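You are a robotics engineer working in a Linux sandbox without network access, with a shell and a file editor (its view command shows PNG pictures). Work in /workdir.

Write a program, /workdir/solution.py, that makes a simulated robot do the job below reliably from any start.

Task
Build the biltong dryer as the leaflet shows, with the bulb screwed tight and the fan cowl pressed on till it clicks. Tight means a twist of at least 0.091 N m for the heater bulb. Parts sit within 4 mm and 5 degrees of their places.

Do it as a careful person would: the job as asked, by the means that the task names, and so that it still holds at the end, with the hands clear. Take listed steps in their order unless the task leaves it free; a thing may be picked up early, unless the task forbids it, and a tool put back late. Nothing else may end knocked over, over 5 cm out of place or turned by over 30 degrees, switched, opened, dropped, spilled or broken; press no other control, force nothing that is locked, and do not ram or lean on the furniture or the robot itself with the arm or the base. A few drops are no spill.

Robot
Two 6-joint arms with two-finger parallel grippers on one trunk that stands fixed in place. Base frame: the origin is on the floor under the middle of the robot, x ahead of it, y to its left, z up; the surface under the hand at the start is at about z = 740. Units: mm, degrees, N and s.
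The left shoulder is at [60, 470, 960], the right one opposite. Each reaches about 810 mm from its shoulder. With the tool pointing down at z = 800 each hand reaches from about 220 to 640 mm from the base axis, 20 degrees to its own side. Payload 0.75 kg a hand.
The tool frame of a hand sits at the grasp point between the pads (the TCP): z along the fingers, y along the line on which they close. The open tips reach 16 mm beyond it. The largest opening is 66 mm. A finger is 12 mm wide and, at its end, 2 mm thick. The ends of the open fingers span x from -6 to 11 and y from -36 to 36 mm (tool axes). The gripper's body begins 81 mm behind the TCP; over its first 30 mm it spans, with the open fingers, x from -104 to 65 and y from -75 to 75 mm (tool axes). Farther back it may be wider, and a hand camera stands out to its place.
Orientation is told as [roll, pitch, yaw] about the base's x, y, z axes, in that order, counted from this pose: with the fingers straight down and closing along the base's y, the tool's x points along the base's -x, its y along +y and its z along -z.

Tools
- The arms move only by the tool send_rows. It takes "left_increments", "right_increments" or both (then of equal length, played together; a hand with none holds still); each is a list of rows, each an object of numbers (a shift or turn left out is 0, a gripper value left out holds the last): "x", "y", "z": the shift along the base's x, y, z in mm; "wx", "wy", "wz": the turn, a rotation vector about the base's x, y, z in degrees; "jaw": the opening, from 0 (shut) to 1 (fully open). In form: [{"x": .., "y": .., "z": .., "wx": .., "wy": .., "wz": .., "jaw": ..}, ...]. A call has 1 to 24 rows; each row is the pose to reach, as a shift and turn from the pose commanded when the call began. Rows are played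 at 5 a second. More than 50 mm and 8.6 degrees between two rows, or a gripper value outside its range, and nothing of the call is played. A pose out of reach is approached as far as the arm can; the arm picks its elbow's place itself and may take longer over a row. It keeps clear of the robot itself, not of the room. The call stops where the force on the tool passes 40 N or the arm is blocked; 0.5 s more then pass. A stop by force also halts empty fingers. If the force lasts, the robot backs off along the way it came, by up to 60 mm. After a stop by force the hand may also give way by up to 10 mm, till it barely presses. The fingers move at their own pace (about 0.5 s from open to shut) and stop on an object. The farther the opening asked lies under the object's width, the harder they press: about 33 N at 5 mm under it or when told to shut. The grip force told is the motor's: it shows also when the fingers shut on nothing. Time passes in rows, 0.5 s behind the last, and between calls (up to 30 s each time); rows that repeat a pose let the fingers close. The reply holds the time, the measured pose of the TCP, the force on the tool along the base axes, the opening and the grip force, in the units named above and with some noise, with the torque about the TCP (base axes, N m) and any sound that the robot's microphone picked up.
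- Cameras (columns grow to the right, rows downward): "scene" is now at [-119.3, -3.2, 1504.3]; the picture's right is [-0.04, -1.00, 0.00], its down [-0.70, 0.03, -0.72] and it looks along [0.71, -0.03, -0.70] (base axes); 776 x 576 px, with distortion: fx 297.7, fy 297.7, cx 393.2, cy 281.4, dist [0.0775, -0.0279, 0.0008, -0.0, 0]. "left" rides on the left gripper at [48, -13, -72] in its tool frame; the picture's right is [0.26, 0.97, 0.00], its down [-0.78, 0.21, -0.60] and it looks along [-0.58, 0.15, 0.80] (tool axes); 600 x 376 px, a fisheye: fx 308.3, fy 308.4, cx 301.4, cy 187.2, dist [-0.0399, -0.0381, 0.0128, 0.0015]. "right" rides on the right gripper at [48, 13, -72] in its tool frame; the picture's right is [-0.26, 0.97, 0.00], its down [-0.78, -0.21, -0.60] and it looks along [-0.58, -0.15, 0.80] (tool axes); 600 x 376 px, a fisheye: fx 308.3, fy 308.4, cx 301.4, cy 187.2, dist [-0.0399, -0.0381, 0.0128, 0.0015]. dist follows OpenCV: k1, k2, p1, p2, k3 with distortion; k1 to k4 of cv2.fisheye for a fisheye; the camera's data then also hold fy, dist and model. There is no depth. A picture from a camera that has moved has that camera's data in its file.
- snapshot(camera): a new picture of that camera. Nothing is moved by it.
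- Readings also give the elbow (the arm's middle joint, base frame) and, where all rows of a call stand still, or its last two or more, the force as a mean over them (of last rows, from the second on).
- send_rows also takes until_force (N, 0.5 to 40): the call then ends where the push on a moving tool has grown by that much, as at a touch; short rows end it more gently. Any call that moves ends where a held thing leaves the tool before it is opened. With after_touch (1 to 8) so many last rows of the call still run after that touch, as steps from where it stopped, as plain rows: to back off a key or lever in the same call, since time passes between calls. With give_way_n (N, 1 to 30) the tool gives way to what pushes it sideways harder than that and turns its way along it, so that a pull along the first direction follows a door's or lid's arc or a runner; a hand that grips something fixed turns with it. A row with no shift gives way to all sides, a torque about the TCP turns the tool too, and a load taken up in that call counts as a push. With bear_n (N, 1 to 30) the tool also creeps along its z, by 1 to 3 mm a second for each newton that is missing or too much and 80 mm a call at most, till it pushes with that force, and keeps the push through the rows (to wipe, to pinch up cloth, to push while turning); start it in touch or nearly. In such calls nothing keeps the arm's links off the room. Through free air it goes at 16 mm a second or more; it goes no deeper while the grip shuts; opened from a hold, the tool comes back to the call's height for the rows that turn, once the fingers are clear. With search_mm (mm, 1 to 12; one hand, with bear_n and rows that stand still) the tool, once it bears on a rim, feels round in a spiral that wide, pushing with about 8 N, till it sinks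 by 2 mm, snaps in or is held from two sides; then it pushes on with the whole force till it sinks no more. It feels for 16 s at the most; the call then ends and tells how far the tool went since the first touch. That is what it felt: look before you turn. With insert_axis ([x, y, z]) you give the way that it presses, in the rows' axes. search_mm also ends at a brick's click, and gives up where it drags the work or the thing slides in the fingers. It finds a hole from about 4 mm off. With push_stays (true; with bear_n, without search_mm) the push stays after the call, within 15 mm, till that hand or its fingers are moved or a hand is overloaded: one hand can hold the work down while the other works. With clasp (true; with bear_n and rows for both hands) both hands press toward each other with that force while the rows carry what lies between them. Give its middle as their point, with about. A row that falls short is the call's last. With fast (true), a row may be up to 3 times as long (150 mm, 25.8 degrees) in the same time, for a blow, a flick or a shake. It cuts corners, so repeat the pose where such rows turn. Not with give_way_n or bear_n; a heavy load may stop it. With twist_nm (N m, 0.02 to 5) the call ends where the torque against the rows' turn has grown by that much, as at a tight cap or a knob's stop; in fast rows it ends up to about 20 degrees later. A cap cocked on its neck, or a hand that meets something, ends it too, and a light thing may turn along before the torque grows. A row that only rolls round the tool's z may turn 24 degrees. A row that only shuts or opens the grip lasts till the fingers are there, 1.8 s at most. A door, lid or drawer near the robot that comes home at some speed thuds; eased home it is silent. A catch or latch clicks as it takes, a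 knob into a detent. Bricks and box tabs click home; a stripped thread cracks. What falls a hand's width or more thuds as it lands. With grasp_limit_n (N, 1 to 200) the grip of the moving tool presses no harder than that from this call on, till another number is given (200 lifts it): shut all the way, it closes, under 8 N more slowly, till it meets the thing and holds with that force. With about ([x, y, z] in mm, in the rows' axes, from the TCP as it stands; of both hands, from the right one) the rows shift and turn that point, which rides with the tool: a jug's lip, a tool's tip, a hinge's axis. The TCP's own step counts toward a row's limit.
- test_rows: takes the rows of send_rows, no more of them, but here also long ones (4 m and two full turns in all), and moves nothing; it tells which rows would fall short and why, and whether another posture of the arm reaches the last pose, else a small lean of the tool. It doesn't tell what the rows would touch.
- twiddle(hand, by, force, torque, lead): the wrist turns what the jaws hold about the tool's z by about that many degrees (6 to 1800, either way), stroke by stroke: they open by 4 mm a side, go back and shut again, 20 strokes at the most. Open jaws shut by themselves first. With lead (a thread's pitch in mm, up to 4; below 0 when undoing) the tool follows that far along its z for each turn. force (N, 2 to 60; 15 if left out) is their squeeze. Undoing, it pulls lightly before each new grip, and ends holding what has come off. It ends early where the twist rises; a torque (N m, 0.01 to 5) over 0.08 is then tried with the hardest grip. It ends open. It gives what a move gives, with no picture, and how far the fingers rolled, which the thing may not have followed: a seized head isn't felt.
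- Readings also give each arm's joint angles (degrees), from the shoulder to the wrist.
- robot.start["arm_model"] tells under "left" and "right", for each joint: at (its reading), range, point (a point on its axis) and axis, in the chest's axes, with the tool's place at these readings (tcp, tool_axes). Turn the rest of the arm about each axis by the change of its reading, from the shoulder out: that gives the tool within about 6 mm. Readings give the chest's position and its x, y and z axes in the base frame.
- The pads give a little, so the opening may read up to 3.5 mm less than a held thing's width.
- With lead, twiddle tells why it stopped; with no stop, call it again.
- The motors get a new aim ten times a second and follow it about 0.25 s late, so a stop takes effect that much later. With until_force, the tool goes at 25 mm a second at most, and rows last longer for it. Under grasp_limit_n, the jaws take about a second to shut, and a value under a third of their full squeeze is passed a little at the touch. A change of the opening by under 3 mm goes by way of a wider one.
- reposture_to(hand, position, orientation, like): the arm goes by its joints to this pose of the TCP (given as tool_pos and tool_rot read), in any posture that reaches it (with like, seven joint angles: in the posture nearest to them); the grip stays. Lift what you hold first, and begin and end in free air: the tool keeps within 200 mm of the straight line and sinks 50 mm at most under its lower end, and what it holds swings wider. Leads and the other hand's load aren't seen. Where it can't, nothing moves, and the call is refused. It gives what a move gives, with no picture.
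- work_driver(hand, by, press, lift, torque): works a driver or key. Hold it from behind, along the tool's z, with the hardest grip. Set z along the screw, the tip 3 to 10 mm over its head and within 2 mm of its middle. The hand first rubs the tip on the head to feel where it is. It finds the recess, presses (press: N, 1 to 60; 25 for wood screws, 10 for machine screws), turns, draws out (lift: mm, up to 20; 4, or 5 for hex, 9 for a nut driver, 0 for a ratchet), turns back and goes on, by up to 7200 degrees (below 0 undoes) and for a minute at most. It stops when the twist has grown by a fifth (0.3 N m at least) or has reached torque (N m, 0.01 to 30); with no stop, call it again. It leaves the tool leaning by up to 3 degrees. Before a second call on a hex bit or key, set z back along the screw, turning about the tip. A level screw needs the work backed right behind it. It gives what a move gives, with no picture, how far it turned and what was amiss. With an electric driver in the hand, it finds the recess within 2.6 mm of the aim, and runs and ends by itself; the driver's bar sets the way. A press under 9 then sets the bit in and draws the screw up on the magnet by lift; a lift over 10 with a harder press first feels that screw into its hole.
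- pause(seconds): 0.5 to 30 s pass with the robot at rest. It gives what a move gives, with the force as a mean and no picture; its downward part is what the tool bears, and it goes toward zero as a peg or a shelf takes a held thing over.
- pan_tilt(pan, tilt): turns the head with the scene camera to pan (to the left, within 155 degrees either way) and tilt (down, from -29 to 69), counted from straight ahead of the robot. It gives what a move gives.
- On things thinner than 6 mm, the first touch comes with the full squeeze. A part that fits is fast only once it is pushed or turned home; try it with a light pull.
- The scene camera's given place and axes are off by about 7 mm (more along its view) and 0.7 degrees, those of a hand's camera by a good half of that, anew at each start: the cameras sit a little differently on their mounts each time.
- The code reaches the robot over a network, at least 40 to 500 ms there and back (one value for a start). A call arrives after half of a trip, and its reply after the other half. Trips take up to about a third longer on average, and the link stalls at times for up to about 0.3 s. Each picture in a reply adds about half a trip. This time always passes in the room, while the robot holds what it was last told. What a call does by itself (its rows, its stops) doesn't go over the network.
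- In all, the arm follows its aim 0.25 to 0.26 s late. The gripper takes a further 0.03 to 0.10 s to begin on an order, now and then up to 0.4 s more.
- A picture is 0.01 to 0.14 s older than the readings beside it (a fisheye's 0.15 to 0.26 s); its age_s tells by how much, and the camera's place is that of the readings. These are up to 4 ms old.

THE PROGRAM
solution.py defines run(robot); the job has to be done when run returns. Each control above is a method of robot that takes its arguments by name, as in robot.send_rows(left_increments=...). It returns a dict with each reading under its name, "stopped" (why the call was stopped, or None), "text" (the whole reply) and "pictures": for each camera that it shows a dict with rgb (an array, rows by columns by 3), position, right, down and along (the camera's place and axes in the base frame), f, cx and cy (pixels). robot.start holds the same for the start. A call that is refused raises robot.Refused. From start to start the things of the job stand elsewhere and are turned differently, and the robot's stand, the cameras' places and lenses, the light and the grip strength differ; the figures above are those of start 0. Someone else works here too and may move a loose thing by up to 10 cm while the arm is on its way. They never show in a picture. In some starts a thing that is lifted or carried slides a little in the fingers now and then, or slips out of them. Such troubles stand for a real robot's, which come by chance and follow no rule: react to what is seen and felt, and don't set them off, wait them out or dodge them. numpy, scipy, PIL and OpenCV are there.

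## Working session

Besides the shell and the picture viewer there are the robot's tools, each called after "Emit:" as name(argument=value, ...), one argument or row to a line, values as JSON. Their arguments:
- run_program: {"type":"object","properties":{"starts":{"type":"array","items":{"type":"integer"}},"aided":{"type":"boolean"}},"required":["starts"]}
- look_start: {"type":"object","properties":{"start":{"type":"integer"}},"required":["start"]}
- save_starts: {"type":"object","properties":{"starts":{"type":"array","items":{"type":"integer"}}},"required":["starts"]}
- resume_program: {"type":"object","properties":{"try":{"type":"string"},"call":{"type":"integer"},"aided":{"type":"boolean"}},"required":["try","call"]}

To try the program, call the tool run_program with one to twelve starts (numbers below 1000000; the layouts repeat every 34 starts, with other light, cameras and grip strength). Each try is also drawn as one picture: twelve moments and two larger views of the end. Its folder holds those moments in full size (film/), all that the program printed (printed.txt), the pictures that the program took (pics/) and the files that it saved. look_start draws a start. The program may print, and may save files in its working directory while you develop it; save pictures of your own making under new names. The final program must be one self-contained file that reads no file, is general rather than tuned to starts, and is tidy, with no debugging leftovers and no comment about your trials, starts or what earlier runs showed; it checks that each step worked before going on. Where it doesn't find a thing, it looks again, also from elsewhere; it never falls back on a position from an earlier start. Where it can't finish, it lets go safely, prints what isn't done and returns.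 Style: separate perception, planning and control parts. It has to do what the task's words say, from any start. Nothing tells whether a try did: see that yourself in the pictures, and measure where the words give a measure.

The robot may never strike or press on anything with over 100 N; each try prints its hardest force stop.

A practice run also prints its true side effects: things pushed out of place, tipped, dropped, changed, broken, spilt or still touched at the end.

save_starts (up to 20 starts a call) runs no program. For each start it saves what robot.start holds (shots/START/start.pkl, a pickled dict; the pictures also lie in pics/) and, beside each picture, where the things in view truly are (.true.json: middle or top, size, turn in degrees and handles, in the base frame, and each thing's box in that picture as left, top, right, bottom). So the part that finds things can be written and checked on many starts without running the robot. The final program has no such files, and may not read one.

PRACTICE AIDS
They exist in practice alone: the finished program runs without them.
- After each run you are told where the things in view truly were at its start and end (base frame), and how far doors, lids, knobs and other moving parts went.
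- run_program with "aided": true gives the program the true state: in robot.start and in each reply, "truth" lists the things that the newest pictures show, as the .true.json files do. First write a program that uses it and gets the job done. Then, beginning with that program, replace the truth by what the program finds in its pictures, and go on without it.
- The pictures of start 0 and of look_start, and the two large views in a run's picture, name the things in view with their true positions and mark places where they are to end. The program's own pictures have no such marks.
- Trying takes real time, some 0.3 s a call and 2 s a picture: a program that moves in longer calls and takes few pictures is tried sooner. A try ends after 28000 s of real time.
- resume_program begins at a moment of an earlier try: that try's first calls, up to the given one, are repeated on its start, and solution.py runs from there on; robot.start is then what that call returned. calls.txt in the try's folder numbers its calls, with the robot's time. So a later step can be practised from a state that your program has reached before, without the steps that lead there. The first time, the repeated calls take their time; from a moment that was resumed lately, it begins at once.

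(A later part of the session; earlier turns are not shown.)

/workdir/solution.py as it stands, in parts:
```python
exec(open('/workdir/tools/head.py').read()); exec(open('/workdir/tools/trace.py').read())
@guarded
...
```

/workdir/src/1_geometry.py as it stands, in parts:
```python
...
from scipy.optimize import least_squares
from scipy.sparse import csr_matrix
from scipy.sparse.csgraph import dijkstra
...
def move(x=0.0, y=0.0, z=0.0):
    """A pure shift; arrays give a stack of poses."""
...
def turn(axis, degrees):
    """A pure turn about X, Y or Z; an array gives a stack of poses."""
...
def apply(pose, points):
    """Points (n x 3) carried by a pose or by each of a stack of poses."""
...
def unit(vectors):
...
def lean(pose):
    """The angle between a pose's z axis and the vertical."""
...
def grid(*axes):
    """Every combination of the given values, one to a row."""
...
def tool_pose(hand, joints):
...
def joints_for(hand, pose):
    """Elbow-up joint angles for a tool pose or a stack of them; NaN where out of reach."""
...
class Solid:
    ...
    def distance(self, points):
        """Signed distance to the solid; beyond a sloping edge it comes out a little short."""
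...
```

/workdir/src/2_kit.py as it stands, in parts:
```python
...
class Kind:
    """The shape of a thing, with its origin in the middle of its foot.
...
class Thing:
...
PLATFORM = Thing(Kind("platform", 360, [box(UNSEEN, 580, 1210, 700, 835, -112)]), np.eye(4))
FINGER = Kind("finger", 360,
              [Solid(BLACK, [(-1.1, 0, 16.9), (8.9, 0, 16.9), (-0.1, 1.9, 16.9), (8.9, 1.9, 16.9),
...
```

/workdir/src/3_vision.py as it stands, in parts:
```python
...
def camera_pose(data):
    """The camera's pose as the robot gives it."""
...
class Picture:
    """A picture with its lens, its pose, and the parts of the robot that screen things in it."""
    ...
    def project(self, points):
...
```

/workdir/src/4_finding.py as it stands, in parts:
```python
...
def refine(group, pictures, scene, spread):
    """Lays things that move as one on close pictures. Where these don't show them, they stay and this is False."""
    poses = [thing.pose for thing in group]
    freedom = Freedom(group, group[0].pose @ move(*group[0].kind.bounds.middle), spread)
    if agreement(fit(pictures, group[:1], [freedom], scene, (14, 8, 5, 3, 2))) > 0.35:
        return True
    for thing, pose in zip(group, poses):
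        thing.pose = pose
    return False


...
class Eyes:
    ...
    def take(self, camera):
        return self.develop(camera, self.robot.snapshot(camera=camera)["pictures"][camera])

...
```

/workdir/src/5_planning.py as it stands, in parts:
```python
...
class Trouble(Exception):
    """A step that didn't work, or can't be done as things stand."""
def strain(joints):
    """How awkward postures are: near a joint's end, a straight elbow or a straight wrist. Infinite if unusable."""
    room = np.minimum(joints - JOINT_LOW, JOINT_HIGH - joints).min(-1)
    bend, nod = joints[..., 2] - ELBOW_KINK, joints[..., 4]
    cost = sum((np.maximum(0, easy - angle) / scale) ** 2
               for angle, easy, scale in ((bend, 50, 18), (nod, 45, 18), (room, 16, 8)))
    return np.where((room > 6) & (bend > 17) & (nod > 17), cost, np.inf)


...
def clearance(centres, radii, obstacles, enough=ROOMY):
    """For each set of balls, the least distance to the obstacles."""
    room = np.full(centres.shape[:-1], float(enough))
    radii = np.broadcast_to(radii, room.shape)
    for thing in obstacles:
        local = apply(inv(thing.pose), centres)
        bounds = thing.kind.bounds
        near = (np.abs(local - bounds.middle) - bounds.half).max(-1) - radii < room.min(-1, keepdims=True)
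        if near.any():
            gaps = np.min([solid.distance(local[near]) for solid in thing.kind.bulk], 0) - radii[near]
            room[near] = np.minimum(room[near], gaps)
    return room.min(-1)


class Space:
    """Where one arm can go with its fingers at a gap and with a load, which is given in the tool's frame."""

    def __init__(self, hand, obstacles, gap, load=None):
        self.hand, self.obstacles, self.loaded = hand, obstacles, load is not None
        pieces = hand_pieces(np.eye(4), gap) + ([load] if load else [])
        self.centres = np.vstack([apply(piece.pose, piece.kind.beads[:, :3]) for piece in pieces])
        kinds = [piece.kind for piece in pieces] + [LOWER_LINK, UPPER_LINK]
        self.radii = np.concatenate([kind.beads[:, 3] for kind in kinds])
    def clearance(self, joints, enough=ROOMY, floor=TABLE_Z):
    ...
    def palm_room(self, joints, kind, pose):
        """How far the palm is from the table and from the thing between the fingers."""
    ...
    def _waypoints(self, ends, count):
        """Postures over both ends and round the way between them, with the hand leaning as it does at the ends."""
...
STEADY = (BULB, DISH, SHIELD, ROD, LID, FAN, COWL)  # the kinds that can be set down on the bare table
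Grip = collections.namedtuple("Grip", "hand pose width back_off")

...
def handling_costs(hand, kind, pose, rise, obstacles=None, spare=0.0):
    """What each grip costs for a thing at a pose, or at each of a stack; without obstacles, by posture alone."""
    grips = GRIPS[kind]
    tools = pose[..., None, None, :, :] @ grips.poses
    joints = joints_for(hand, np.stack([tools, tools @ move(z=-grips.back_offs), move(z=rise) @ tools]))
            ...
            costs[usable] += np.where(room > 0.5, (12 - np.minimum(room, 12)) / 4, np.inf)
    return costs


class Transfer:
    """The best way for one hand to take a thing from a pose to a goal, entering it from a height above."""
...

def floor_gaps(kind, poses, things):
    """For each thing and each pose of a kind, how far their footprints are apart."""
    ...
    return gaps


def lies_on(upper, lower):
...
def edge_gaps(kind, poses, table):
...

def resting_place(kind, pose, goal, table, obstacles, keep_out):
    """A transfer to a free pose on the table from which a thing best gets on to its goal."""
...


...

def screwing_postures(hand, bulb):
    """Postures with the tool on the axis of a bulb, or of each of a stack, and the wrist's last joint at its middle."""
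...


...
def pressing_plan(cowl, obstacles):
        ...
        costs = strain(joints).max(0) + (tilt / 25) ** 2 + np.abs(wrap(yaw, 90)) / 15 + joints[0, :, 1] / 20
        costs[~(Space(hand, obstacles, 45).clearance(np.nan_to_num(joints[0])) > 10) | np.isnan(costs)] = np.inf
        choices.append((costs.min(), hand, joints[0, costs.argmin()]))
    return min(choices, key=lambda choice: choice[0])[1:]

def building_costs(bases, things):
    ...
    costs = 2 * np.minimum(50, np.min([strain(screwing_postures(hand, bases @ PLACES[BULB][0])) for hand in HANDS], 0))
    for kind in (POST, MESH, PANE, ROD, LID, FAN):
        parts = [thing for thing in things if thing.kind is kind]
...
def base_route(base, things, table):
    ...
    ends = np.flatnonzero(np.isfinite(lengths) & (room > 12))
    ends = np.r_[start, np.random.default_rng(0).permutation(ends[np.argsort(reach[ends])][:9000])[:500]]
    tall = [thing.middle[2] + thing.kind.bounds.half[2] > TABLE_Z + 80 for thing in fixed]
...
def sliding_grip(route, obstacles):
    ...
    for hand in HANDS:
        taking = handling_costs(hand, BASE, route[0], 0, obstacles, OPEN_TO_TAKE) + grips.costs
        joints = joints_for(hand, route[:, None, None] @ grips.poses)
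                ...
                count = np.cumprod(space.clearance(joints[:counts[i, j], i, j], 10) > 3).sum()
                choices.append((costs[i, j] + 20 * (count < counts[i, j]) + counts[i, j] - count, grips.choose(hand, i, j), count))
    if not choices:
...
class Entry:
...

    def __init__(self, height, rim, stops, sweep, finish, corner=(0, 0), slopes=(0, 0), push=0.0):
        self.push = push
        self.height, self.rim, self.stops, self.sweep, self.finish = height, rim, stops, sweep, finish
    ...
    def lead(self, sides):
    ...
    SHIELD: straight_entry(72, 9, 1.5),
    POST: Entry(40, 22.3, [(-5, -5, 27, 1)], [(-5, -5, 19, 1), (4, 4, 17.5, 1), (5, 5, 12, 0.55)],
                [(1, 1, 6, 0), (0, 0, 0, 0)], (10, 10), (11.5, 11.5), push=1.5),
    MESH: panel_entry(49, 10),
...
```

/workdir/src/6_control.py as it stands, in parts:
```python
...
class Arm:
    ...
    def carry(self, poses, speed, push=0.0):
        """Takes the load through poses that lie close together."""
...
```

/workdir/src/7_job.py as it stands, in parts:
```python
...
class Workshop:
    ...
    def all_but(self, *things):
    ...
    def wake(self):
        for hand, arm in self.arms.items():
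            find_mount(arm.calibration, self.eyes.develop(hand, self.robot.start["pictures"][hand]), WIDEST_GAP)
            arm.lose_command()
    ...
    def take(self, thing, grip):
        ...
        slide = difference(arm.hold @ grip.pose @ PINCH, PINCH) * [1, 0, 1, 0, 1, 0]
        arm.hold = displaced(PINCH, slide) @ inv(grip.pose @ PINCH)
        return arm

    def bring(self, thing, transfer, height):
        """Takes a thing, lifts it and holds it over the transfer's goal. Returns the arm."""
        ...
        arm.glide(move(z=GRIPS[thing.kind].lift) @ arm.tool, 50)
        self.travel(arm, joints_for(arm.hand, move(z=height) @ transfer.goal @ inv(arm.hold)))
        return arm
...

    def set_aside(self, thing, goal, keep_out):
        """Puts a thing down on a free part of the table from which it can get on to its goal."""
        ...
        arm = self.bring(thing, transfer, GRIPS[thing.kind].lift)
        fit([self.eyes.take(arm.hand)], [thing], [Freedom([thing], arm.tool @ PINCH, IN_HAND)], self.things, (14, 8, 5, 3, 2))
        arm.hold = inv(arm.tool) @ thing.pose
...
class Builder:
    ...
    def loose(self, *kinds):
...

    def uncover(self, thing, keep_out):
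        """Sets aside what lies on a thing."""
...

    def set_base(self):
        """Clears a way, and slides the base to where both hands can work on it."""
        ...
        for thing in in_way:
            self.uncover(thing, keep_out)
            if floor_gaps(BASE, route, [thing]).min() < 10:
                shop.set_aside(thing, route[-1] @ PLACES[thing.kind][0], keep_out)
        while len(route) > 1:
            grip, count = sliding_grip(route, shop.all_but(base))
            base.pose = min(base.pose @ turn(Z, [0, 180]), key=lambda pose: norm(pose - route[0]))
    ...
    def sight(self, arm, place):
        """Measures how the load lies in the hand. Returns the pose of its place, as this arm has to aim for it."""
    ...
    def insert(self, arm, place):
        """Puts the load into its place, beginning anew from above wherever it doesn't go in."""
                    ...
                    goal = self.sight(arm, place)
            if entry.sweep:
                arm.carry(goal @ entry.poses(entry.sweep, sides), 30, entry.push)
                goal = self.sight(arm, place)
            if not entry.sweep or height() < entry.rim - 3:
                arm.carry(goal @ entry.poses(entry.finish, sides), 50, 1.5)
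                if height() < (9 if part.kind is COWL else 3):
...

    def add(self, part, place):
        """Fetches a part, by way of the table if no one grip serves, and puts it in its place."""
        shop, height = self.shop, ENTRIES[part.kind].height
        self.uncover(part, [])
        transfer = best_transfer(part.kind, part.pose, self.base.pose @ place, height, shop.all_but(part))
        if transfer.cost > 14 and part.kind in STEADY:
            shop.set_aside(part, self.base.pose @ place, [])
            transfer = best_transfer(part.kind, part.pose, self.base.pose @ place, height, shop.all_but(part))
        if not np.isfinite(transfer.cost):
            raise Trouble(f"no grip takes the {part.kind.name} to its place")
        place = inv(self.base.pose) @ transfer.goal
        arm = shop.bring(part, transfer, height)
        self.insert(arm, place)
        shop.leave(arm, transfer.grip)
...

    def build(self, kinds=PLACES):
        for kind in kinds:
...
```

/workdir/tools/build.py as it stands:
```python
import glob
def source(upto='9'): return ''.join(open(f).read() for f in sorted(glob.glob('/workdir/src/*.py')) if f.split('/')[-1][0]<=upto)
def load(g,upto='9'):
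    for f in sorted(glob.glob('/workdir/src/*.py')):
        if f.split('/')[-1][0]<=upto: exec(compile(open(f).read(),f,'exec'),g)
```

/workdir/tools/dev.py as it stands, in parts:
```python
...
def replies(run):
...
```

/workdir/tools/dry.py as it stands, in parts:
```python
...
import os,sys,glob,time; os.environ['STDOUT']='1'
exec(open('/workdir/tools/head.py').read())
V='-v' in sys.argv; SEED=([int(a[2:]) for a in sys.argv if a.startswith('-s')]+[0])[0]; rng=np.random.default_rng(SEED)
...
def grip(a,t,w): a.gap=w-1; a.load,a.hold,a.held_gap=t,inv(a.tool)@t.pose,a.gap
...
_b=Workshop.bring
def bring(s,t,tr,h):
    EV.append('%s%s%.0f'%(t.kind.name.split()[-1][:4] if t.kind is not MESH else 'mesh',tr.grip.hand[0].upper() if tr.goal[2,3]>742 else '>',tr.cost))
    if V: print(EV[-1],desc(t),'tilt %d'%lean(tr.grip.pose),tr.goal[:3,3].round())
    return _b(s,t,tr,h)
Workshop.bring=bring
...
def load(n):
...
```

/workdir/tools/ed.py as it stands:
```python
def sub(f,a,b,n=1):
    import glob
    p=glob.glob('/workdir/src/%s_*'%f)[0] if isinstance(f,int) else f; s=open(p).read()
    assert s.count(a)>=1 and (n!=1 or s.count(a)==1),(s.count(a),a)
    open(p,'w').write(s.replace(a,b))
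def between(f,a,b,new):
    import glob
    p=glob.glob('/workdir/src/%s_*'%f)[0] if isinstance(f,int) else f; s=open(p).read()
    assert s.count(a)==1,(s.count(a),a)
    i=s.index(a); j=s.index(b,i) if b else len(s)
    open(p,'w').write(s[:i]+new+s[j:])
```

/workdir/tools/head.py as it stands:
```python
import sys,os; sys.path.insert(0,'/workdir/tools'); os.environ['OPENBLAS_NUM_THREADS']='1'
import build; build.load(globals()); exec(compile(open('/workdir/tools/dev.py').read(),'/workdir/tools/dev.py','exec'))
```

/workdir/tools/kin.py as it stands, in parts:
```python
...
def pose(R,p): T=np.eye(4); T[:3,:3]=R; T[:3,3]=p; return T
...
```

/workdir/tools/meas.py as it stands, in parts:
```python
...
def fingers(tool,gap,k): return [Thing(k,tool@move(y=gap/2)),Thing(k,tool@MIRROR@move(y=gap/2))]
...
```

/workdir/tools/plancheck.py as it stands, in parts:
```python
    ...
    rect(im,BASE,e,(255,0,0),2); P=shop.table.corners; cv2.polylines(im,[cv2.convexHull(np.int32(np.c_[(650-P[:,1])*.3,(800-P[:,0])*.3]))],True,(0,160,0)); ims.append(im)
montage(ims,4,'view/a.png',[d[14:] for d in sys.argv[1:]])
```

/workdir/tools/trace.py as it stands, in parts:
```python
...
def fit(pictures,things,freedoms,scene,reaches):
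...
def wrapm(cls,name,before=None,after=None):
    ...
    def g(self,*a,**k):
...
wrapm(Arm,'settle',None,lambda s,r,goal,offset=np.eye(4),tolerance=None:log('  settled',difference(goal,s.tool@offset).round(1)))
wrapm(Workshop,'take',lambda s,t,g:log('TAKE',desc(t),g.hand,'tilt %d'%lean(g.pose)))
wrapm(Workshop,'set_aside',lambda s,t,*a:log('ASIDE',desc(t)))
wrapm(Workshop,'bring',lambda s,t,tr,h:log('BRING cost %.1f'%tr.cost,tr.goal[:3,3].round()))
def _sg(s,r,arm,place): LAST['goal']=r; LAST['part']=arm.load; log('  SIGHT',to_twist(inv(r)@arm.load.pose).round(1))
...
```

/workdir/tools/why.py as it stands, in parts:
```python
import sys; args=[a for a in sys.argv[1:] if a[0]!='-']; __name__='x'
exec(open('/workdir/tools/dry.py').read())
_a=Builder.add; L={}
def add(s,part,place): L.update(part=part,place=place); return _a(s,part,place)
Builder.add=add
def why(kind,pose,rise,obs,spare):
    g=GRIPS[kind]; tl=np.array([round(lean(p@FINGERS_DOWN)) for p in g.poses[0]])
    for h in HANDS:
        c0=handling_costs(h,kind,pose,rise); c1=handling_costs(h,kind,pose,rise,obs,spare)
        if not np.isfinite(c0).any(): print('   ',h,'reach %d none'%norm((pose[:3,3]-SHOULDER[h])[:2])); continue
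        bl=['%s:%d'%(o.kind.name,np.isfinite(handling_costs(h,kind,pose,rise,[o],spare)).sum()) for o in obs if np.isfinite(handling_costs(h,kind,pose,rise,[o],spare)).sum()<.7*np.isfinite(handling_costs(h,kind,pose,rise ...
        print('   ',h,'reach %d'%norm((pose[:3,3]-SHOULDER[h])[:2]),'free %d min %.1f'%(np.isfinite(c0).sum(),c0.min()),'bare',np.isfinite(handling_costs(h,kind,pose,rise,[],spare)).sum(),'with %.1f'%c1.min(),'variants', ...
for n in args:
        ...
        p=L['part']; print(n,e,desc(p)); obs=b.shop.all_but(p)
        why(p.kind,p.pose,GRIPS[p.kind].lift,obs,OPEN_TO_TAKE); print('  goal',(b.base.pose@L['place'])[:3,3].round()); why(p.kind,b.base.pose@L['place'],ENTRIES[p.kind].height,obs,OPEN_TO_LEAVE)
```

```bash
cd /workdir; python - <<'E'
exec(open('/workdir/tools/ed.py').read())
sub(5,'''    room = np.minimum(joints - JOINT_LOW, JOINT_HIGH - joints).min(-1)
''','''    room = np.minimum(joints - JOINT_LOW, JOINT_HIGH + [0, 3, 0, 0, 0, 0] - joints).min(-1)
''')
between(5,'Grip = collections.namedtuple','def floor_gaps(','''Grip = collections.namedtuple("Grip", "hand width back_off pose held")  # the tool's pose as it takes, and as it holds


class Grips:
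    """The ways to hold a kind, as tool poses in its frame. Those in one column come to the same hold.

    A family is (width, x, y, height of the fingertips, turns about z, largest tilt, cost). The hand tilts about
    the line on which it closes, so that the pads stay flat on the thing. Thin things can also be taken with
    the hand rolled to one side, as they right themselves in the fingers.
    """

    def __init__(self, kind, lift, rolls, *families):
        variants = []
        for width, x, y, tips, yaws, most_tilt, cost in families:
            for yaw, tilt in grid(yaws, np.linspace(-most_tilt, most_tilt, 1 + 2 * round(most_tilt / 7.5))):
                cosine, sine = np.cos(np.radians(tilt)), abs(np.sin(np.radians(tilt)))
                pinches = (move(x, y, tips + 4) @ turn(X, [0, *rolls]) @ move(z=7 * cosine + 5 * sine - 4)
                           @ turn(Z, yaw) @ FINGERS_DOWN @ turn(Y, tilt))
                depth = min((kind.height - tips) / (cosine + 1e-6), kind.bounds.half[:2].max() / (sine + 1e-6) + 7)
                variants.append((pinches @ inv(PINCH), width, depth + 25, cost + (tilt / 50) ** 2))
        poses, self.widths, self.back_offs, self.costs = map(np.array, zip(*variants))
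        self.poses = np.vstack(turn(Z, np.arange(0, 360, kind.period or 15))[:, None, None] @ poses.swapaxes(0, 1))
        self.lift = lift

    def choose(self, hand, column, row, held_row):
        return Grip(hand, self.widths[column], self.back_offs[column], *self.poses[[row, held_row], column])


GRIPS = {kind: Grips(kind, *rest) for kind, *rest in (
    (BASE, 0, (), (44.6, 0, 0, DECK + 2, np.arange(0, 180, 15), 60, 0)),
    (LID, 30, (), (49.8, 0, 0, LID_DECK + 2, (0, 90), 60, 0)),
    (BULB, 35, (), (25.6, 0, 0, 27, [0], 68, 0)),
    (DISH, 30, (), (45.4, 0, 0, 6, [90], 60, 0), (3, 21.2, 0, 7, (90, 270), 38, 3), (3, 0, 35.7, 7, (0, 180), 30, 4)),
    (SHIELD, 40, (), (54, 0, 0, 40, [0], 68, 0), (54, 0, 0, 52, [0], 45, 2)),
    (POST, 35, (), (20, 0, 0, 155, [0], 90, 0)),
    (MESH, 50, (-14, -7, 7, 14), (4, 0, 0, 142, [0], 60, 0)),
    (PANE, 50, (-21, -14, -7, 7, 14, 21), *[(4, x, 0, 138, [0], 60, abs(x) / 10) for x in (-25, 0, 25)]),
    (ROD, 30, (-30, -20, -10, 10, 20, 30), *[(9.5, x, 0, 1, [0], 60, (x / 25) ** 2) for x in (-45, -25, 0, 25, 45)]),
    (FAN, 30, (), (38.6, 0, 0, 14, [0], 60, 0)),
    (COWL, 40, (), (57.7, 0, 0, 12, [0], 60, 0)))}


def handling_costs(hand, kind, pose, obstacles=None, height=None):
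    """What each grip costs to take a thing from a pose, or to bring it there from a height above.

    Without obstacles this goes by posture alone, and the pose may be a stack.
    """
    grips = GRIPS[kind]
    tools = pose[..., None, None, :, :] @ grips.poses
    joints = joints_for(hand, np.stack([tools, tools @ move(z=-grips.back_offs), move(z=height or grips.lift) @ tools]))
    roll = np.abs(tools[..., 2, 1])
    costs = strain(joints).mean(0) + (roll / 0.15) ** 2 + np.nan_to_num(np.maximum(0, 90 - joints[0, ..., 2]) / 25) ** 2
    costs[(np.ptp(joints, axis=0).max(-1) > 70) | (roll > (0.08 if height and kind is not ROD else 0.55))] = np.inf
    if obstacles is not None:
        for width in set(grips.widths):
            usable = np.isfinite(costs) & (grips.widths == width)
            space = Space(hand, obstacles, min(width + (OPEN_TO_LEAVE if height else OPEN_TO_TAKE), WIDEST_GAP))
            postures = np.concatenate([joints, joints[:2].mean(0, keepdims=True)])[:, usable]
            room = np.minimum(space.clearance(postures, 12, TABLE_Z - 12).min(0), space.palm_room(postures[0], kind, pose))
            costs[usable] += np.where(room > 0.5, (12 - np.minimum(room, 12)) / 4, np.inf)
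    return costs


def taking_cost(thing, obstacles):
    return min(handling_costs(hand, thing.kind, thing.pose, obstacles).min() for hand in HANDS)


class Transfer:
    """The best way to take a thing from a pose to a goal, which it enters from a height above."""

    def __init__(self, kind, pose, goal, obstacles, height=None):
        grips = GRIPS[kind]
        self.goal, self.height, self.cost, self.grip = goal, height or ENTRIES[kind].height, np.inf, None
        for hand in HANDS:
            taking = handling_costs(hand, kind, pose, obstacles) + grips.costs
            if taking.min() < self.cost:
                wrist_turns = (joints_for(hand, goal @ grips.poses) - joints_for(hand, pose @ grips.poses)[:, None])[..., 3:]
                costs = (taking[:, None] + handling_costs(hand, kind, goal, obstacles, self.height)
                         + np.nan_to_num(norm(wrist_turns, axis=-1) / 170) ** 2)
                if costs.min() < self.cost:
                    *rows, column = np.unravel_index(costs.argmin(), costs.shape)
                    self.cost, self.grip = costs.min(), grips.choose(hand, column, *rows)


def next_transfer(parts, goals, things):
    """Which of like parts to fetch next and for which goal, so that no goal is walled in by the others."""
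    def cost(part, goal, more=()):
        return min(Transfer(part.kind, part.pose, goal, [*(thing for thing in things if thing is not part), *more]).cost, 40)

    costs = np.array([[cost(part, goal) for goal in goals] for part in parts])

    def urgency(pair):
        others = [Thing(parts[0].kind, goal) for goal in np.delete(goals, pair[1], 0)]
        return costs[pair] < 40, cost(parts[pair[0]], goals[pair[1]], others) - 1.2 * costs[pair]

    return max(zip(*linear_sum_assignment(costs)), key=urgency)


''')
between(5,'def resting_place(','def screwing_postures(','''def resting_place(thing, goal, table, obstacles, later_obstacles, keep_out):
    """A transfer to a free pose on the table from which a thing, when its turn comes, best gets on to its goal."""
    kind, grips = thing.kind, GRIPS[thing.kind]
    x, y, yaw = grid(*[np.arange(low, high, 20) for low, high in WORK_AREA.T], np.arange(0, kind.period or 1, 15)).T
    poses = move(x, y, TABLE_Z) @ turn(Z, yaw)
    room = np.minimum(floor_gaps(kind, poses, obstacles + keep_out).min(0), edge_gaps(kind, poses, table))
    reach = np.array([norm(poses[:, :2, 3] - SHOULDER[hand][:2], axis=1) for hand in HANDS])
    chance = np.random.default_rng(0)
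    some = np.concatenate([chance.permutation(np.flatnonzero((room > 12) & (reach.min(0) > 240) & (within < 660)))[:60]
                           for within in (reach.max(0), reach.min(0))])
    poses, to, on = poses[some], [], []
    for hand in HANDS:
        there = handling_costs(hand, kind, poses).min(1) + grips.costs
        to.append(there + handling_costs(hand, kind, thing.pose, obstacles).min(0))
        on.append(there + handling_costs(hand, kind, goal, later_obstacles, ENTRIES[kind].height).min(0))
    crowding = -np.minimum(room[some], 60) / 20
    order = np.argsort(np.min(to, (0, 2)) + np.minimum(np.min(on, (0, 2)), 40) + crowding)
    least, best = np.inf, None
    for count, i in enumerate(order[:50]):
        transfer = Transfer(kind, thing.pose, poses[i], obstacles, grips.lift)
        cost = transfer.cost + min(Transfer(kind, poses[i], goal, later_obstacles).cost, 40) + crowding[i]
        if cost < least:
            least, best = cost, transfer
        if count > max(5, least):
            break
    if not best:
        raise Trouble(f"the {kind.name} can't be taken anywhere")
    return best


def allotment_costs(parts, goals):
    """For each row of goals, what it costs at best to bring like parts there, by posture alone."""
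    kind = parts[0].kind
    grips, costs = GRIPS[kind], 60.0
    for hand in HANDS:
        taking = handling_costs(hand, kind, np.array([part.pose for part in parts])).min(-2)
        leaving = handling_costs(hand, kind, goals, height=ENTRIES[kind].height).min(-2) + grips.costs
        direct = (leaving[..., None, :] + taking).min(-1)
        costs = np.minimum(costs, np.minimum(direct, leaving.min(-1, keepdims=True) + (3 if kind in STEADY else 40)))
    orders = np.array(list(itertools.permutations(range(len(parts)))))
    return costs[..., np.arange(len(parts)), orders].sum(-1).min(-1)


''')
between(5,'    for kind in (POST, MESH, PANE, ROD, LID, FAN):','    return costs\n\n\ndef cheapest','''    for kind in (POST, MESH, PANE, LID, FAN):
        parts = [thing for thing in things if thing.kind is kind]
        if parts:
            costs += np.concatenate([allotment_costs(parts, batch[:, None] @ PLACES[kind][:len(parts)])
                                     for batch in np.array_split(bases, 1 + len(bases) // 20)])
''')
sub(5,"handling_costs(hand, BASE, route[0], 0, obstacles, OPEN_TO_TAKE)","handling_costs(hand, BASE, route[0], obstacles)")
sub(5,"grips.choose(hand, i, j)","grips.choose(hand, j, i, i)")
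sub(5,"[:9000])[:500]]","[:9000])[:350]]")
sub(5,'''[(-5, -5, 19, 1), (4, 4, 17.5, 1), (5, 5, 12, 0.55)],
                [(1, 1, 6, 0), (0, 0, 0, 0)]''','''[(-5, -5, 19.5, 1), (4, 4, 18, 1)],
                [(4, 4, 13, 0.55), (1, 1, 6, 0), (0, 0, 0, 0)]''')
sub(1,"from scipy.sparse import csr_matrix","from scipy.optimize import linear_sum_assignment\nfrom scipy.sparse import csr_matrix")
sub(4,"group[0].pose @ move(*group[0].kind.bounds.middle), spread","move(*group[0].middle), spread")
sub(7,"inv(grip.pose @ PINCH)\n","inv(grip.held @ PINCH)\n        thing.pose = arm.tool @ arm.hold\n")
sub(7,"def bring(self, thing, transfer, height):","def bring(self, thing, transfer):")
sub(7,"move(z=height) @ transfer.goal @ inv(arm.hold)","move(z=transfer.height) @ transfer.goal @ inv(arm.hold)")
between(7,'    def set_aside(','        fit([self','''    def put_down(self, arm, transfer):
        thing = arm.load
''')
between(7,'    def uncover(','    def set_base(','''    def scene_for(self, part, base):
        """The other things as they will stand at a part's turn, with the base at this pose."""
        earlier = list(itertools.takewhile(lambda kind: kind is not part.kind, PLACES))
        return ([thing for thing in self.shop.all_but(part, self.base) if thing.kind not in earlier] + [Thing(BASE, base)]
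                + [Thing(kind, base @ place) for kind in earlier for place in PLACES[kind]])

    def set_aside(self, part, base, place=None, keep_out=()):
        """Puts a part down on a free spot of the table, from where it can get on to its place."""
        shop = self.shop
        goal = base @ (np.median(PLACES[part.kind], 0) if place is None else place)
        transfer = resting_place(part, goal, shop.table, shop.all_but(part), self.scene_for(part, base), list(keep_out))
        shop.put_down(shop.bring(part, transfer), transfer)

    def uncover(self, part, base, keep_out=()):
        """Sets aside what lies on a part or keeps the hands from it."""
        for other in self.loose(*STEADY):
            if other is not part and lies_on(other, part):
                self.set_aside(other, base, keep_out=keep_out)
        near = sorted(self.loose(POST, *STEADY), key=lambda other: norm((other.middle - part.middle)[:2]))[1:6]
        for count in range(3):
            cost, blockers = min(((taking_cost(part, self.shop.all_but(part, *some)), some)
                                  for some in itertools.combinations(near, count)), key=lambda pair: pair[0], default=(0, ()))
            if cost < 25:
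                for other in blockers:
                    self.set_aside(other, base, keep_out=[*keep_out, Thing(ELBOW_ROOM, move(*part.middle))])
                return

''')
sub(7,'''            self.uncover(thing, keep_out)
            if floor_gaps(BASE, route, [thing]).min() < 10:
                shop.set_aside(thing, route[-1] @ PLACES[thing.kind][0], keep_out)
''','''            if floor_gaps(BASE, route, [thing]).min() < 10:
                self.uncover(thing, route[-1], keep_out)
                self.set_aside(thing, route[-1], keep_out=keep_out)
''')
between(7,'    def add(','        self.insert(arm, place)','''    def add(self, part, place):
        """Fetches a part, by way of the table if no one grip serves, and puts it in its place."""
        shop, base = self.shop, self.base
        self.uncover(part, base.pose)
        transfer = Transfer(part.kind, part.pose, base.pose @ place, shop.all_but(part))
        if transfer.cost > (16 if part.kind in STEADY else 30) and part.kind not in (MESH, PANE):
            self.set_aside(part, base.pose, place)
            transfer = Transfer(part.kind, part.pose, base.pose @ place, shop.all_but(part))
        if not transfer.grip:
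            raise Trouble(f"no grip takes the {part.kind.name} to its place")
        arm = shop.bring(part, transfer)
''')
between(7,'            if entry.sweep:\n','                arm.carry(goal @ entry.poses(entry.finish','''            caught = not entry.sweep
            for sweep in [entry.sweep, entry.sweep[-1:], entry.sweep[-1:]]:
                if not caught:
                    arm.carry(goal @ entry.poses(sweep, sides), 30, entry.push)
                    goal = self.sight(arm, place)
                    *aside, up = (inv(goal @ entry.lead(sides)) @ part.pose @ entry.lead(sides))[:3, 3]
                    caught = np.abs(aside).max() < entry.play and up < entry.rim - 2
            if caught:
''')
sub(5,"slopes=(0, 0), push=0.0):\n        self.push = push","slopes=(0, 0), push=0.0, play=3.0):\n        self.push, self.play = push, play")
sub(5,"push=1.5),","push=1.5, play=2.0),")
between(7,'    def build(',None,'''    def bring_forward(self):
        """Moves the last parts away from where the dryer's walls would shut them off."""
        for part in self.loose(ROD, LID, FAN, COWL):
            if taking_cost(part, self.scene_for(part, self.base.pose)) > taking_cost(part, self.shop.all_but(part)) + 6:
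                self.uncover(part, self.base.pose)
                self.set_aside(part, self.base.pose)

    def open_places(self, kind):
        filled = [part.middle for part in self.dryer if part.kind is kind]
        return [place for place in PLACES[kind]
                if all(norm(Thing(kind, self.base.pose @ place).middle - middle) > 20 for middle in filled)]

    def build(self, kinds=PLACES):
        for kind in kinds:
            while places := self.open_places(kind):
                if kind in (POST, MESH, PANE):
                    self.bring_forward()
                parts = self.loose(kind)
                i, j = next_transfer(parts, self.base.pose @ places, self.shop.things)
                self.add(parts[i], places[j])
''')
sub(2,'FINGER = Kind(','ELBOW_ROOM = Kind("elbow room", 90, [box(UNSEEN, 360, 360, 0, 1)])\nFINGER = Kind(')
sub(2,'[box(UNSEEN, 360, 360, 0, 1)])','[box(UNSEEN, 360, 360, 0, 20)])')
sub(7,"np.median(PLACES[part.kind], 0)","PLACES[part.kind][len(PLACES[part.kind]) // 2]")
T='/workdir/tools/'
sub(T+'dry.py','def bring(s,t,tr,h):','def bring(s,t,tr):'); sub(T+'dry.py','_b(s,t,tr,h)','_b(s,t,tr)')
sub(T+'trace.py',"wrapm(Workshop,'set_aside',lambda s,t,*a:","wrapm(Builder,'set_aside',lambda s,t,*a,**k:"); sub(T+'trace.py','lambda s,t,tr,h:','lambda s,t,tr:')
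sub(T+'trace.py',"'tilt %d'%lean(g.pose))","'tilt %d roll %d'%(lean(g.pose),np.degrees(np.arcsin((t.pose@g.pose)[2,1]))))")
s=open(T+'why.py').read()
s=s.replace('pose,rise)','pose,None,rise)').replace('pose,rise,obs,spare)','pose,obs,rise)').replace('pose,rise,[o],spare)','pose,[o],rise)').replace('pose,rise,[],spare)','pose,[],rise)').replace('GRIPS[p.kind].lift,obs,OPEN_TO_TAKE','obs,None').replace('ENTRIES[p.kind].height,obs,OPEN_TO_LEAVE','obs,ENTRIES[p.kind].height').replace("'variants',np.flatnonzero(np.isfinite(c1).any(0)).tolist()","'variants',np.isfinite(c1).any(0).sum()")
open(T+'why.py','w').write(s)
E
cat > tools/dryall.sh <<'E'
#!/bin/bash
cd /workdir; N=${N:-24}
(python tools/dry.py $* $(seq 0 2 $N) >/tmp/1 2>&1 & python tools/dry.py $* $(seq 1 2 $N) > /tmp/2 2>&1; wait); cat /tmp/1 /tmp/2 | sort -s -n | sed -E 's/ [a-z]+[LR][0-7]\b/./g'
E
chmod +x tools/dryall.sh; tools/dryall.sh
```

```text
Still running in the background as job /tmp/bash_jobs.1000/8080666d2503 (pid 6353).
```

```bash
cat /tmp/bash_jobs.1000/8080666d2503/std*
```

```text
0 24s cowl>0 @405,50,-178..... !(the post doesn't go in) FAILED
Traceback (most recent call last):
  File "/workdir/tools/dry.py", line 48, in <module>
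    b.build()
    ~~~~~~~^^
  File "/workdir/src/7_job.py", line 359, in build
    i, j = next_transfer(parts, self.base.pose @ places, self.shop.things)
           ~~~~~~~~~~~~~^^^^^^^^^^^^^^^^^^^^^^^^^^^^^^^^^^^^^^^^^^^^^^^^^^
  File "/workdir/src/5_planning.py", line 331, in next_transfer
    return max(zip(*linear_sum_assignment(costs)), key=urgency)
                    ~~~~~~~~~~~~~~~~~~~~~^^^^^^^
ValueError: expected a matrix (2-D array), got a 1 array
1 73s cowl>0 dish>0 rod>1 rod>4 @340,129,-176..... !(the post doesn't go in) FAILED
2 82s cowl>0 dish>1 rod>0 rod>4 @358,108,-178... post>0.. !(the post doesn't go in) FAILED
3 45s cowl>0 @389,48,-1. rod>1. dishR11.. !(the post doesn't go in) FAILED
4 46s cowl>1 dish>0 @327,39,89.. rod>2... !(the post doesn't go in) FAILED
5 74s cowl>0 rod>2 rod>1 @349,50,175.. dishL8... !(the post doesn't go in) FAILED
6 53s @383,71,86. rod>3. dishL14.. !(the right arm finds no free way) FAILED
7 41s cowl>1 dish>1 bulb>1 @396,75,-179.. dishR11. postR10 !(the right arm finds no free way) FAILED
8 70s cowl>0 dish>2 rod>1 @362,54,3.... rod>8. !(the post doesn't go in) FAILED
9 61s cowl>0 dish>0 shie>0 bulb>0 @378,103,82.... postR9 !(the right arm finds no free way) FAILED
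10 52s @383,65,1.. rod>4 dishL9. postR8 !(the right arm finds no free way) FAILED
11 60s cowl>0 dish>0 @352,111,-175.. dishR10. rod>14. !(the post doesn't go in) FAILED
12 30s cowl>0 dish>1 @392,24,-2 post>0..... !(the post doesn't go in) FAILED
13 52s cowl>0 dish>0 rod>1 @357,83,177..... !(the post doesn't go in) FAILED
14 34s cowl>0 @360,20,174... post>0... !(the post doesn't go in) FAILED
15 49s rod>3 @406,46,169.. dishR8.. !(the post doesn't go in) FAILED
16 20s @388,175,83..... !(the post doesn't go in) FAILED
17 29s @366,116,85. dishR8 dishL9. postR10 !(the right arm finds no free way) FAILED
18 76s cowl>0 dish>3 rod>1 @393,101,171.... rod>6 postR9 !(the right arm finds no free way) FAILED
19 51s cowl>0 rod>0 @354,121,83. dishR8 dishL10.. !(the post doesn't go in) FAILED
20 11s @355,49,-4.. FAILED
21 72s dish>1 dish>1 @359,69,0 post>1 post>1 bulbR10... rod>4.... !(the post doesn't go in) FAILED
22 32s cowl>0 dish>1 @362,62,-3 post>0..... !(the post doesn't go in) FAILED
23 20s @352,29,176..... !(the post doesn't go in) FAILED
24 42s cowl>0 bulb>1 @365,84,82...... !(the post doesn't go in) FAILED
```

```bash
cd /workdir; python - <<'E'
exec(open('/workdir/tools/ed.py').read())
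sub('/workdir/tools/dry.py',"EV=[]\n","EV=[]\nfor e in ENTRIES.values(): e.play=12\n")
E
cat > /tmp/a.py <<'E'
import sys; sys.argv=sys.argv[:1]; __name__='x'
exec(open('/workdir/tools/dry.py').read())
_p=Space.path
def path(s,a,b):
    try: return _p(s,a,b)
    except Trouble:
        print([f.name for f in traceback.extract_stack()][-5:-1],a.round(),b.round(),s.clearance(np.array([a,b])),tool_pose(s.hand,np.array([a,b]))[:,:3,3].round().tolist(),tool_pose(s.hand,np.array([a,b]))[:,:3,2].round(1).tolist())
        w=s._waypoints(np.array([a,b]),400); print(len(w),(s.clearance(w)>6).sum(),s.clearance(np.linspace(a,b,15)).round()); raise
Space.path=path
import cProfile,pstats
pr=cProfile.Profile(); pr.enable()
for n in (7,17):
    b=load(n)
    try:
        if isinstance(n,int): b.set_base()
        b.build()
    except Trouble: pass
pr.disable(); pstats.Stats(pr).sort_stats('tottime').print_stats(8)
E
python /tmp/a.py | cut -c1-260; grep -n "^def turn" -A12 src/1_geometry.py;  grep -n "def distance" -A12 src/1_geometry.py; grep -n "^def apply" -A4 src/1_geometry.py
```

```text
['add', 'bring', 'bring', 'travel'] [ 47.  47.  67. -99.  35. -69.] [43. 60. 42. 80. 46. 89.] [14.57 14.89] [[613.0, -39.0, 948.0], [486.0, 121.0, 949.0]] [[0.9, 0.2, -0.3], [-0.0, 1.0, -0.3]]
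254 229 [15. 10. 11.  9. 20. 41. 43. 44. 35. 36. 25. 33. 21. 13. 15.]
['add', 'bring', 'bring', 'travel'] [ 55.  40.  82. -94.  54. -62.] [53. 61. 39. 78. 32. 95.] [13.29 14.9 ] [[535.0, -71.0, 946.0], [428.0, 191.0, 949.0]] [[1.0, -0.0, -0.3], [0.1, 1.0, -0.3]]
265 231 [13.  6. 19. 29. 47. 48. 35. 27. 25.  7.  5. 29. 28. 11. 15.]
         9904943 function calls (9887896 primitive calls) in 67.252 seconds

   Ordered by: internal time
   List reduced from 570 to 8 due to restriction <8>

   ncalls  tottime  percall  cumtime  percall filename:lineno(function)
   513640   32.216    0.000   32.216    0.000 {method 'reduce' of 'numpy.ufunc' objects}
     4989   11.219    0.002   50.069    0.010 /workdir/src/5_planning.py:28(clearance)
   168161    7.367    0.000    7.603    0.000 /workdir/src/1_geometry.py:75(apply)
     1865    2.575    0.001    4.191    0.002 /workdir/src/1_geometry.py:118(joints_for)
       10    2.134    0.213    3.245    0.325 /workdir/src/5_planning.py:334(floor_gaps)
    62421    1.205    0.000    2.007    0.000 /workdir/src/1_geometry.py:43(turn)
    13266    0.899    0.000    1.012    0.000 /workdir/src/1_geometry.py:184(distance)


43:def turn(axis, degrees):
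44-    """A pure turn about X, Y or Z; an array gives a stack of poses."""
45-    angle = np.radians(degrees)
46-    pose = np.tile(np.eye(4), np.shape(angle) + (1, 1))
47-    i, j = (axis + 1) % 3, (axis + 2) % 3
48-    pose[..., i, i] = pose[..., j, j] = np.cos(angle)
49-    pose[..., j, i] = np.sin(angle)
50-    pose[..., i, j] = -np.sin(angle)
51-    return pose
52-
53-
54-def from_twist(twist):
55-    """The pose for a shift and a rotation vector."""
184:    def distance(self, points):
185-        """Signed distance to the solid; beyond a sloping edge it comes out a little short."""
186-        over = np.abs(points - self.middle) - self.half
187-        x, y, z = over[..., 0] + self.rounding, over[..., 1] + self.rounding, over[..., 2]
188-        flat = np.hypot(np.maximum(x, 0), np.maximum(y, 0)) + np.minimum(np.maximum(x, y), 0) - self.rounding
189-        gap = np.hypot(np.maximum(flat, 0), np.maximum(z, 0)) + np.minimum(np.maximum(flat, z), 0)
190-        return np.maximum(gap, (points @ self.planes[:, :3].T + self.planes[:, 3]).max(-1)) if self.sloping else gap
191-
192-    def beads(self, largest):
193-        """Balls (x, y, z, radius) that fill the solid."""
194-        radius = min(self.half.min(), largest)
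195-        spacing = max(radius, 14.0)
196-        points = grid(*[np.linspace(radius - half, half - radius, 1 + int(np.ceil(2 * (half - radius) / spacing - 0.1)))
75:def apply(pose, points):
76-    """Points (n x 3) carried by a pose or by each of a stack of poses."""
77-    return points @ np.swapaxes(pose[..., :3, :3], -1, -2) + pose[..., None, :3, 3]
78-
79-
```

```bash
cd /workdir; python - <<'E'
exec(open('/workdir/tools/ed.py').read())
between(5,'    for thing in obstacles:\n        local = apply','class Space','''    low, high = (np.moveaxis(centres, -1, 0).copy() + way * radii for way in (-1, 1))
    for thing in obstacles:
        corners = apply(thing.pose, thing.kind.bounds.corners)
        least, most = corners.min(0) - enough, corners.max(0) + enough
        near = (low[Z] < most[Z]) & (low[X] < most[X]) & (low[Y] < most[Y]) & (high[X] > least[X]) & (high[Y] > least[Y])
        if near.any():
            near = np.nonzero(near)
            local = apply(inv(thing.pose), centres[near])
            room[near] = np.minimum(room[near], np.min([solid.distance(local) for solid in thing.kind.bulk], 0) - radii[near])
    return room.min(-1)


''')
between(5,'            if taking.min() < self.cost:','def next_transfer','''            if taking.min() >= self.cost:
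                continue
            costs = taking[:, None] + handling_costs(hand, kind, goal, obstacles, self.height)
            cheapest = np.argsort(costs, None)[:min(np.isfinite(costs).sum(), 400)]
            rows, held_rows, columns = np.unravel_index(cheapest, costs.shape)
            costs = costs.flat[cheapest] + carrying_costs(hand, pose @ grips.poses[rows, columns], goal @ grips.poses[held_rows, columns])
            if costs.min(initial=np.inf) < self.cost:
                best = costs.argmin()
                self.cost, self.grip = costs[best], grips.choose(hand, columns[best], rows[best], held_rows[best])


''')
sub(5,'class Transfer:','''def carrying_costs(hand, starts, ends):
    """How far the wrist turns between two tool poses, and how far that tips the load on the way."""
    first, last = joints_for(hand, starts), joints_for(hand, ends)
    upright = np.sum(tool_pose(hand, (first + last) / 2)[:, 2, :3] * unit((starts + ends)[:, 2, :3]), 1)
    return (norm((last - first)[:, 3:], axis=1) / 200) ** 2 + 12 * (1 - upright) + 100 * (upright < 0)


class Transfer:''')
E
timeout 560 tools/dryall.sh
```

```text
0 24s cowl>0 @405,50,-178.......... paneL12 paneL10. rodR14 rod>8.... !(the left arm doesn't reach) FAILED
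Traceback (most recent call last):
  File "/workdir/tools/dry.py", line 49, in <module>
    b.build()
    ~~~~~~~^^
  File "/workdir/src/7_job.py", line 359, in build
    i, j = next_transfer(parts, self.base.pose @ places, self.shop.things)
           ~~~~~~~~~~~~~^^^^^^^^^^^^^^^^^^^^^^^^^^^^^^^^^^^^^^^^^^^^^^^^^^
  File "/workdir/src/5_planning.py", line 342, in next_transfer
    return max(zip(*linear_sum_assignment(costs)), key=urgency)
                    ~~~~~~~~~~~~~~~~~~~~~^^^^^^^
ValueError: expected a matrix (2-D array), got a 1 array
1 27s cowl>0 dish>0 rod>1 rod>4 @340,129,-176..................
2 29s cowl>0 dish>1 rod>0 rod>2 @358,108,-178... post>0............... !(the left arm doesn't reach) FAILED
3 24s cowl>0 @389,48,-1. rod>1. dishR11....... paneL9 paneL8.. rodR8...
4 26s cowl>1 dish>0 @327,39,89.. rod>2............ rodR12... !(the left arm doesn't reach) FAILED
5 27s cowl>0 rod>2 rod>1 @349,50,175.. dishL8............... !(the left arm doesn't reach) FAILED
6 25s @383,71,86. rod>3. dishL14.... postL10.......... !(the left arm doesn't reach) FAILED
7 22s cowl>1 dish>1 bulb>1 @396,75,-179.. dishR11. postR13......... rodL8... !(the left arm doesn't reach) FAILED
8 26s cowl>0 dish>2 rod>1 @362,54,3.... rod>8..............
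9 24s cowl>0 dish>0 shie>0 bulb>0 @378,103,82.... postR12......... rodR14... !(the left arm doesn't reach) FAILED
10 21s @383,65,1.. rod>4 dishL9. postR11...... paneL8......
11 25s cowl>0 dish>0 @352,111,-175.. dishR10. rod>14.......... rodR8... !(the left arm doesn't reach) FAILED
12 32s cowl>0 dish>1 @392,24,-2 post>1........... paneL10.. !(the rod can't be taken anywhere) FAILED
13 24s cowl>0 dish>0 rod>1 @357,83,177.............. rodL15... !(the left arm doesn't reach) FAILED
14 21s cowl>0 @360,20,174... post>0........ paneL9...... !(the left arm doesn't reach) FAILED
15 16s rod>3 @406,46,169.. dishR9...... !(no grip takes the mesh panel to its place) FAILED
16 29s @388,175,83............. rod>4. !(the rod can't be taken anywhere) FAILED
17 27s @366,116,85. dishR8 dishL9. postR8......... rodR12... !(the left arm doesn't reach) FAILED
18 29s cowl>0 dish>3 rod>1 @393,101,171.... rod>6.............. !(the left arm doesn't reach) FAILED
19 25s cowl>0 rod>0 @354,121,83. dishR8 dishL10........... rodR10... !(the left arm doesn't reach) FAILED
20 7s @355,49,-4.. FAILED
21 25s dish>1 dish>1 @359,69,0 post>1 post>0 bulbR10... rod>4..............
22 22s cowl>0 dish>1 @362,62,-3 post>0.............. rodL9...
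23 22s @352,29,176.................. !(the left arm doesn't reach) FAILED
24 26s cowl>0 bulb>1 @365,84,82............ rodR8 rodR10 rod>3.... !(the left arm doesn't reach) FAILED
```

```bash
cd /workdir; python - <<'E'
exec(open('/workdir/tools/ed.py').read())
sub(5,'''        costs[~(Space(hand, obstacles, 45).clearance(np.nan_to_num(joints[0])) > 10) | np.isnan(costs)] = np.inf
''','''        costs[(Space(hand, obstacles, 45).clearance(np.nan_to_num(joints[1])) < 20) | np.isnan(costs)] = np.inf
''')
E
(timeout 500 python tools/why.py 12 0 >/tmp/1 & timeout 500 python tools/why.py 15 16 > /tmp/2; wait) 2>&1; cat /tmp/1 /tmp/2 | sed 's/  */ /g; s/, /,/g'; grep FOUND runs/035_start20/log.txt | grep -E 'dish|rod|tray'; grep FOUND runs/035_start23/log.txt | grep -E 'bulb|stand'
```

```text
12 the rod can't be taken anywhere rod [ 689. -144.1 744.7] yaw 113.2 lean 12.2 [0.88 0.97]
 left reach 879 none
 right reach 709 none
 goal [442. 22. 925.]
 left reach 588 free 499 min 0.0 bare 478 with 0.3 variants 46 ['notched pane:274']
 right reach 622 free 394 min 0.0 bare 374 with 0.5 variants 46 ['notched pane:206']
15 no grip takes the mesh panel to its place mesh panel [548.7 381.5 836. ] yaw -126.0 lean 0.0 []
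 left reach 496 free 126 min 0.0 bare 126 with 0.0 variants 17 []
 right reach 981 none
 goal [495. 30. 771.]
 left reach 618 free 2 min 1.5 bare 2 with inf variants 0 ['post:0','notched pane:1']
 right reach 662 free 4 min 0.6 bare 4 with 4.4 variants 1 ['post:1']
16 the rod can't be taken anywhere rod [604.2 -46.5 743. ] yaw 86.6 lean 0.6 [0.65 0.86]
 left reach 750 none
 right reach 689 free 97 min 3.5 bare 64 with inf variants 0 ['post stand:0']
 goal [388. 176. 924.]
 left reach 440 free 797 min 0.0 bare 779 with 0.0 variants 46 ['notched pane:524']
 right reach 724 none
FOUND tray [ 413.8 -156.   750.5] yaw -102.2 lean 0.0 [0.9  0.76]
FOUND dish [ 261.7 -100.3  749. ] yaw 34.7 lean 2.8 [0.6  0.73]
FOUND rod [620.8  41.2 744.3] yaw 1.4 lean 16.0 [0.82 0.98]
FOUND rod [ 478.  -227.5  743.8] yaw 78.5 lean 11.6 [0.85 0.94]
FOUND rod [ 260.4 -209.3  762. ] yaw 134.3 lean 3.1 [0.8  0.94]
FOUND post stand [ 574.  -163.9  756. ] yaw 91.4 lean 0.1 [0.43 0.67]
FOUND bulb [ 517.  -187.7  748.3] yaw -8.4 lean 16.0 [0.42 0.79]
```

```bash
cd /workdir; cat > /tmp/a.py <<'E'
import sys; sys.argv=sys.argv[:1]; __name__='x'
exec(open('/workdir/tools/head.py').read())
import json,glob
ims=[]
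for run,P in (('035_start23',[520,-188,765]),('035_start20',[262,-225,755]),('035_start16',[604,-46,745])):
    c=[]
    for n,kw,r in replies(run):
        if n=='snapshot' and kw['camera']!='scene':
            d=r['pictures'][kw['camera']]; p=Picture(d,camera_pose(d),[]); u=p.project(np.array([P],float))[0]
            if 50<u[0]<550 and 40<u[1]<336: c.append((norm(p.eye-P),u,d['rgb']))
            if run.endswith('23'): [print(t) for t in r.get('truth',[]) if t['name'].endswith('bulb') and len(c)==1]
    for _,u,rgb in (sorted(c,key=lambda x:x[0])*3)[:3]: ims.append(cv2.resize(cv2.getRectSubPix(rgb[...,::-1].copy(),(130,110),tuple(map(float,u))),None,fx=3,fy=3,interpolation=cv2.INTER_CUBIC)[::-1,::-1])
cv2.imwrite('view/a.png',np.vstack([np.hstack(ims[i:i+3]) for i in range(0,len(ims),3)]))
E
STDOUT=1 python /tmp/a.py
```

```text
(no output)
```

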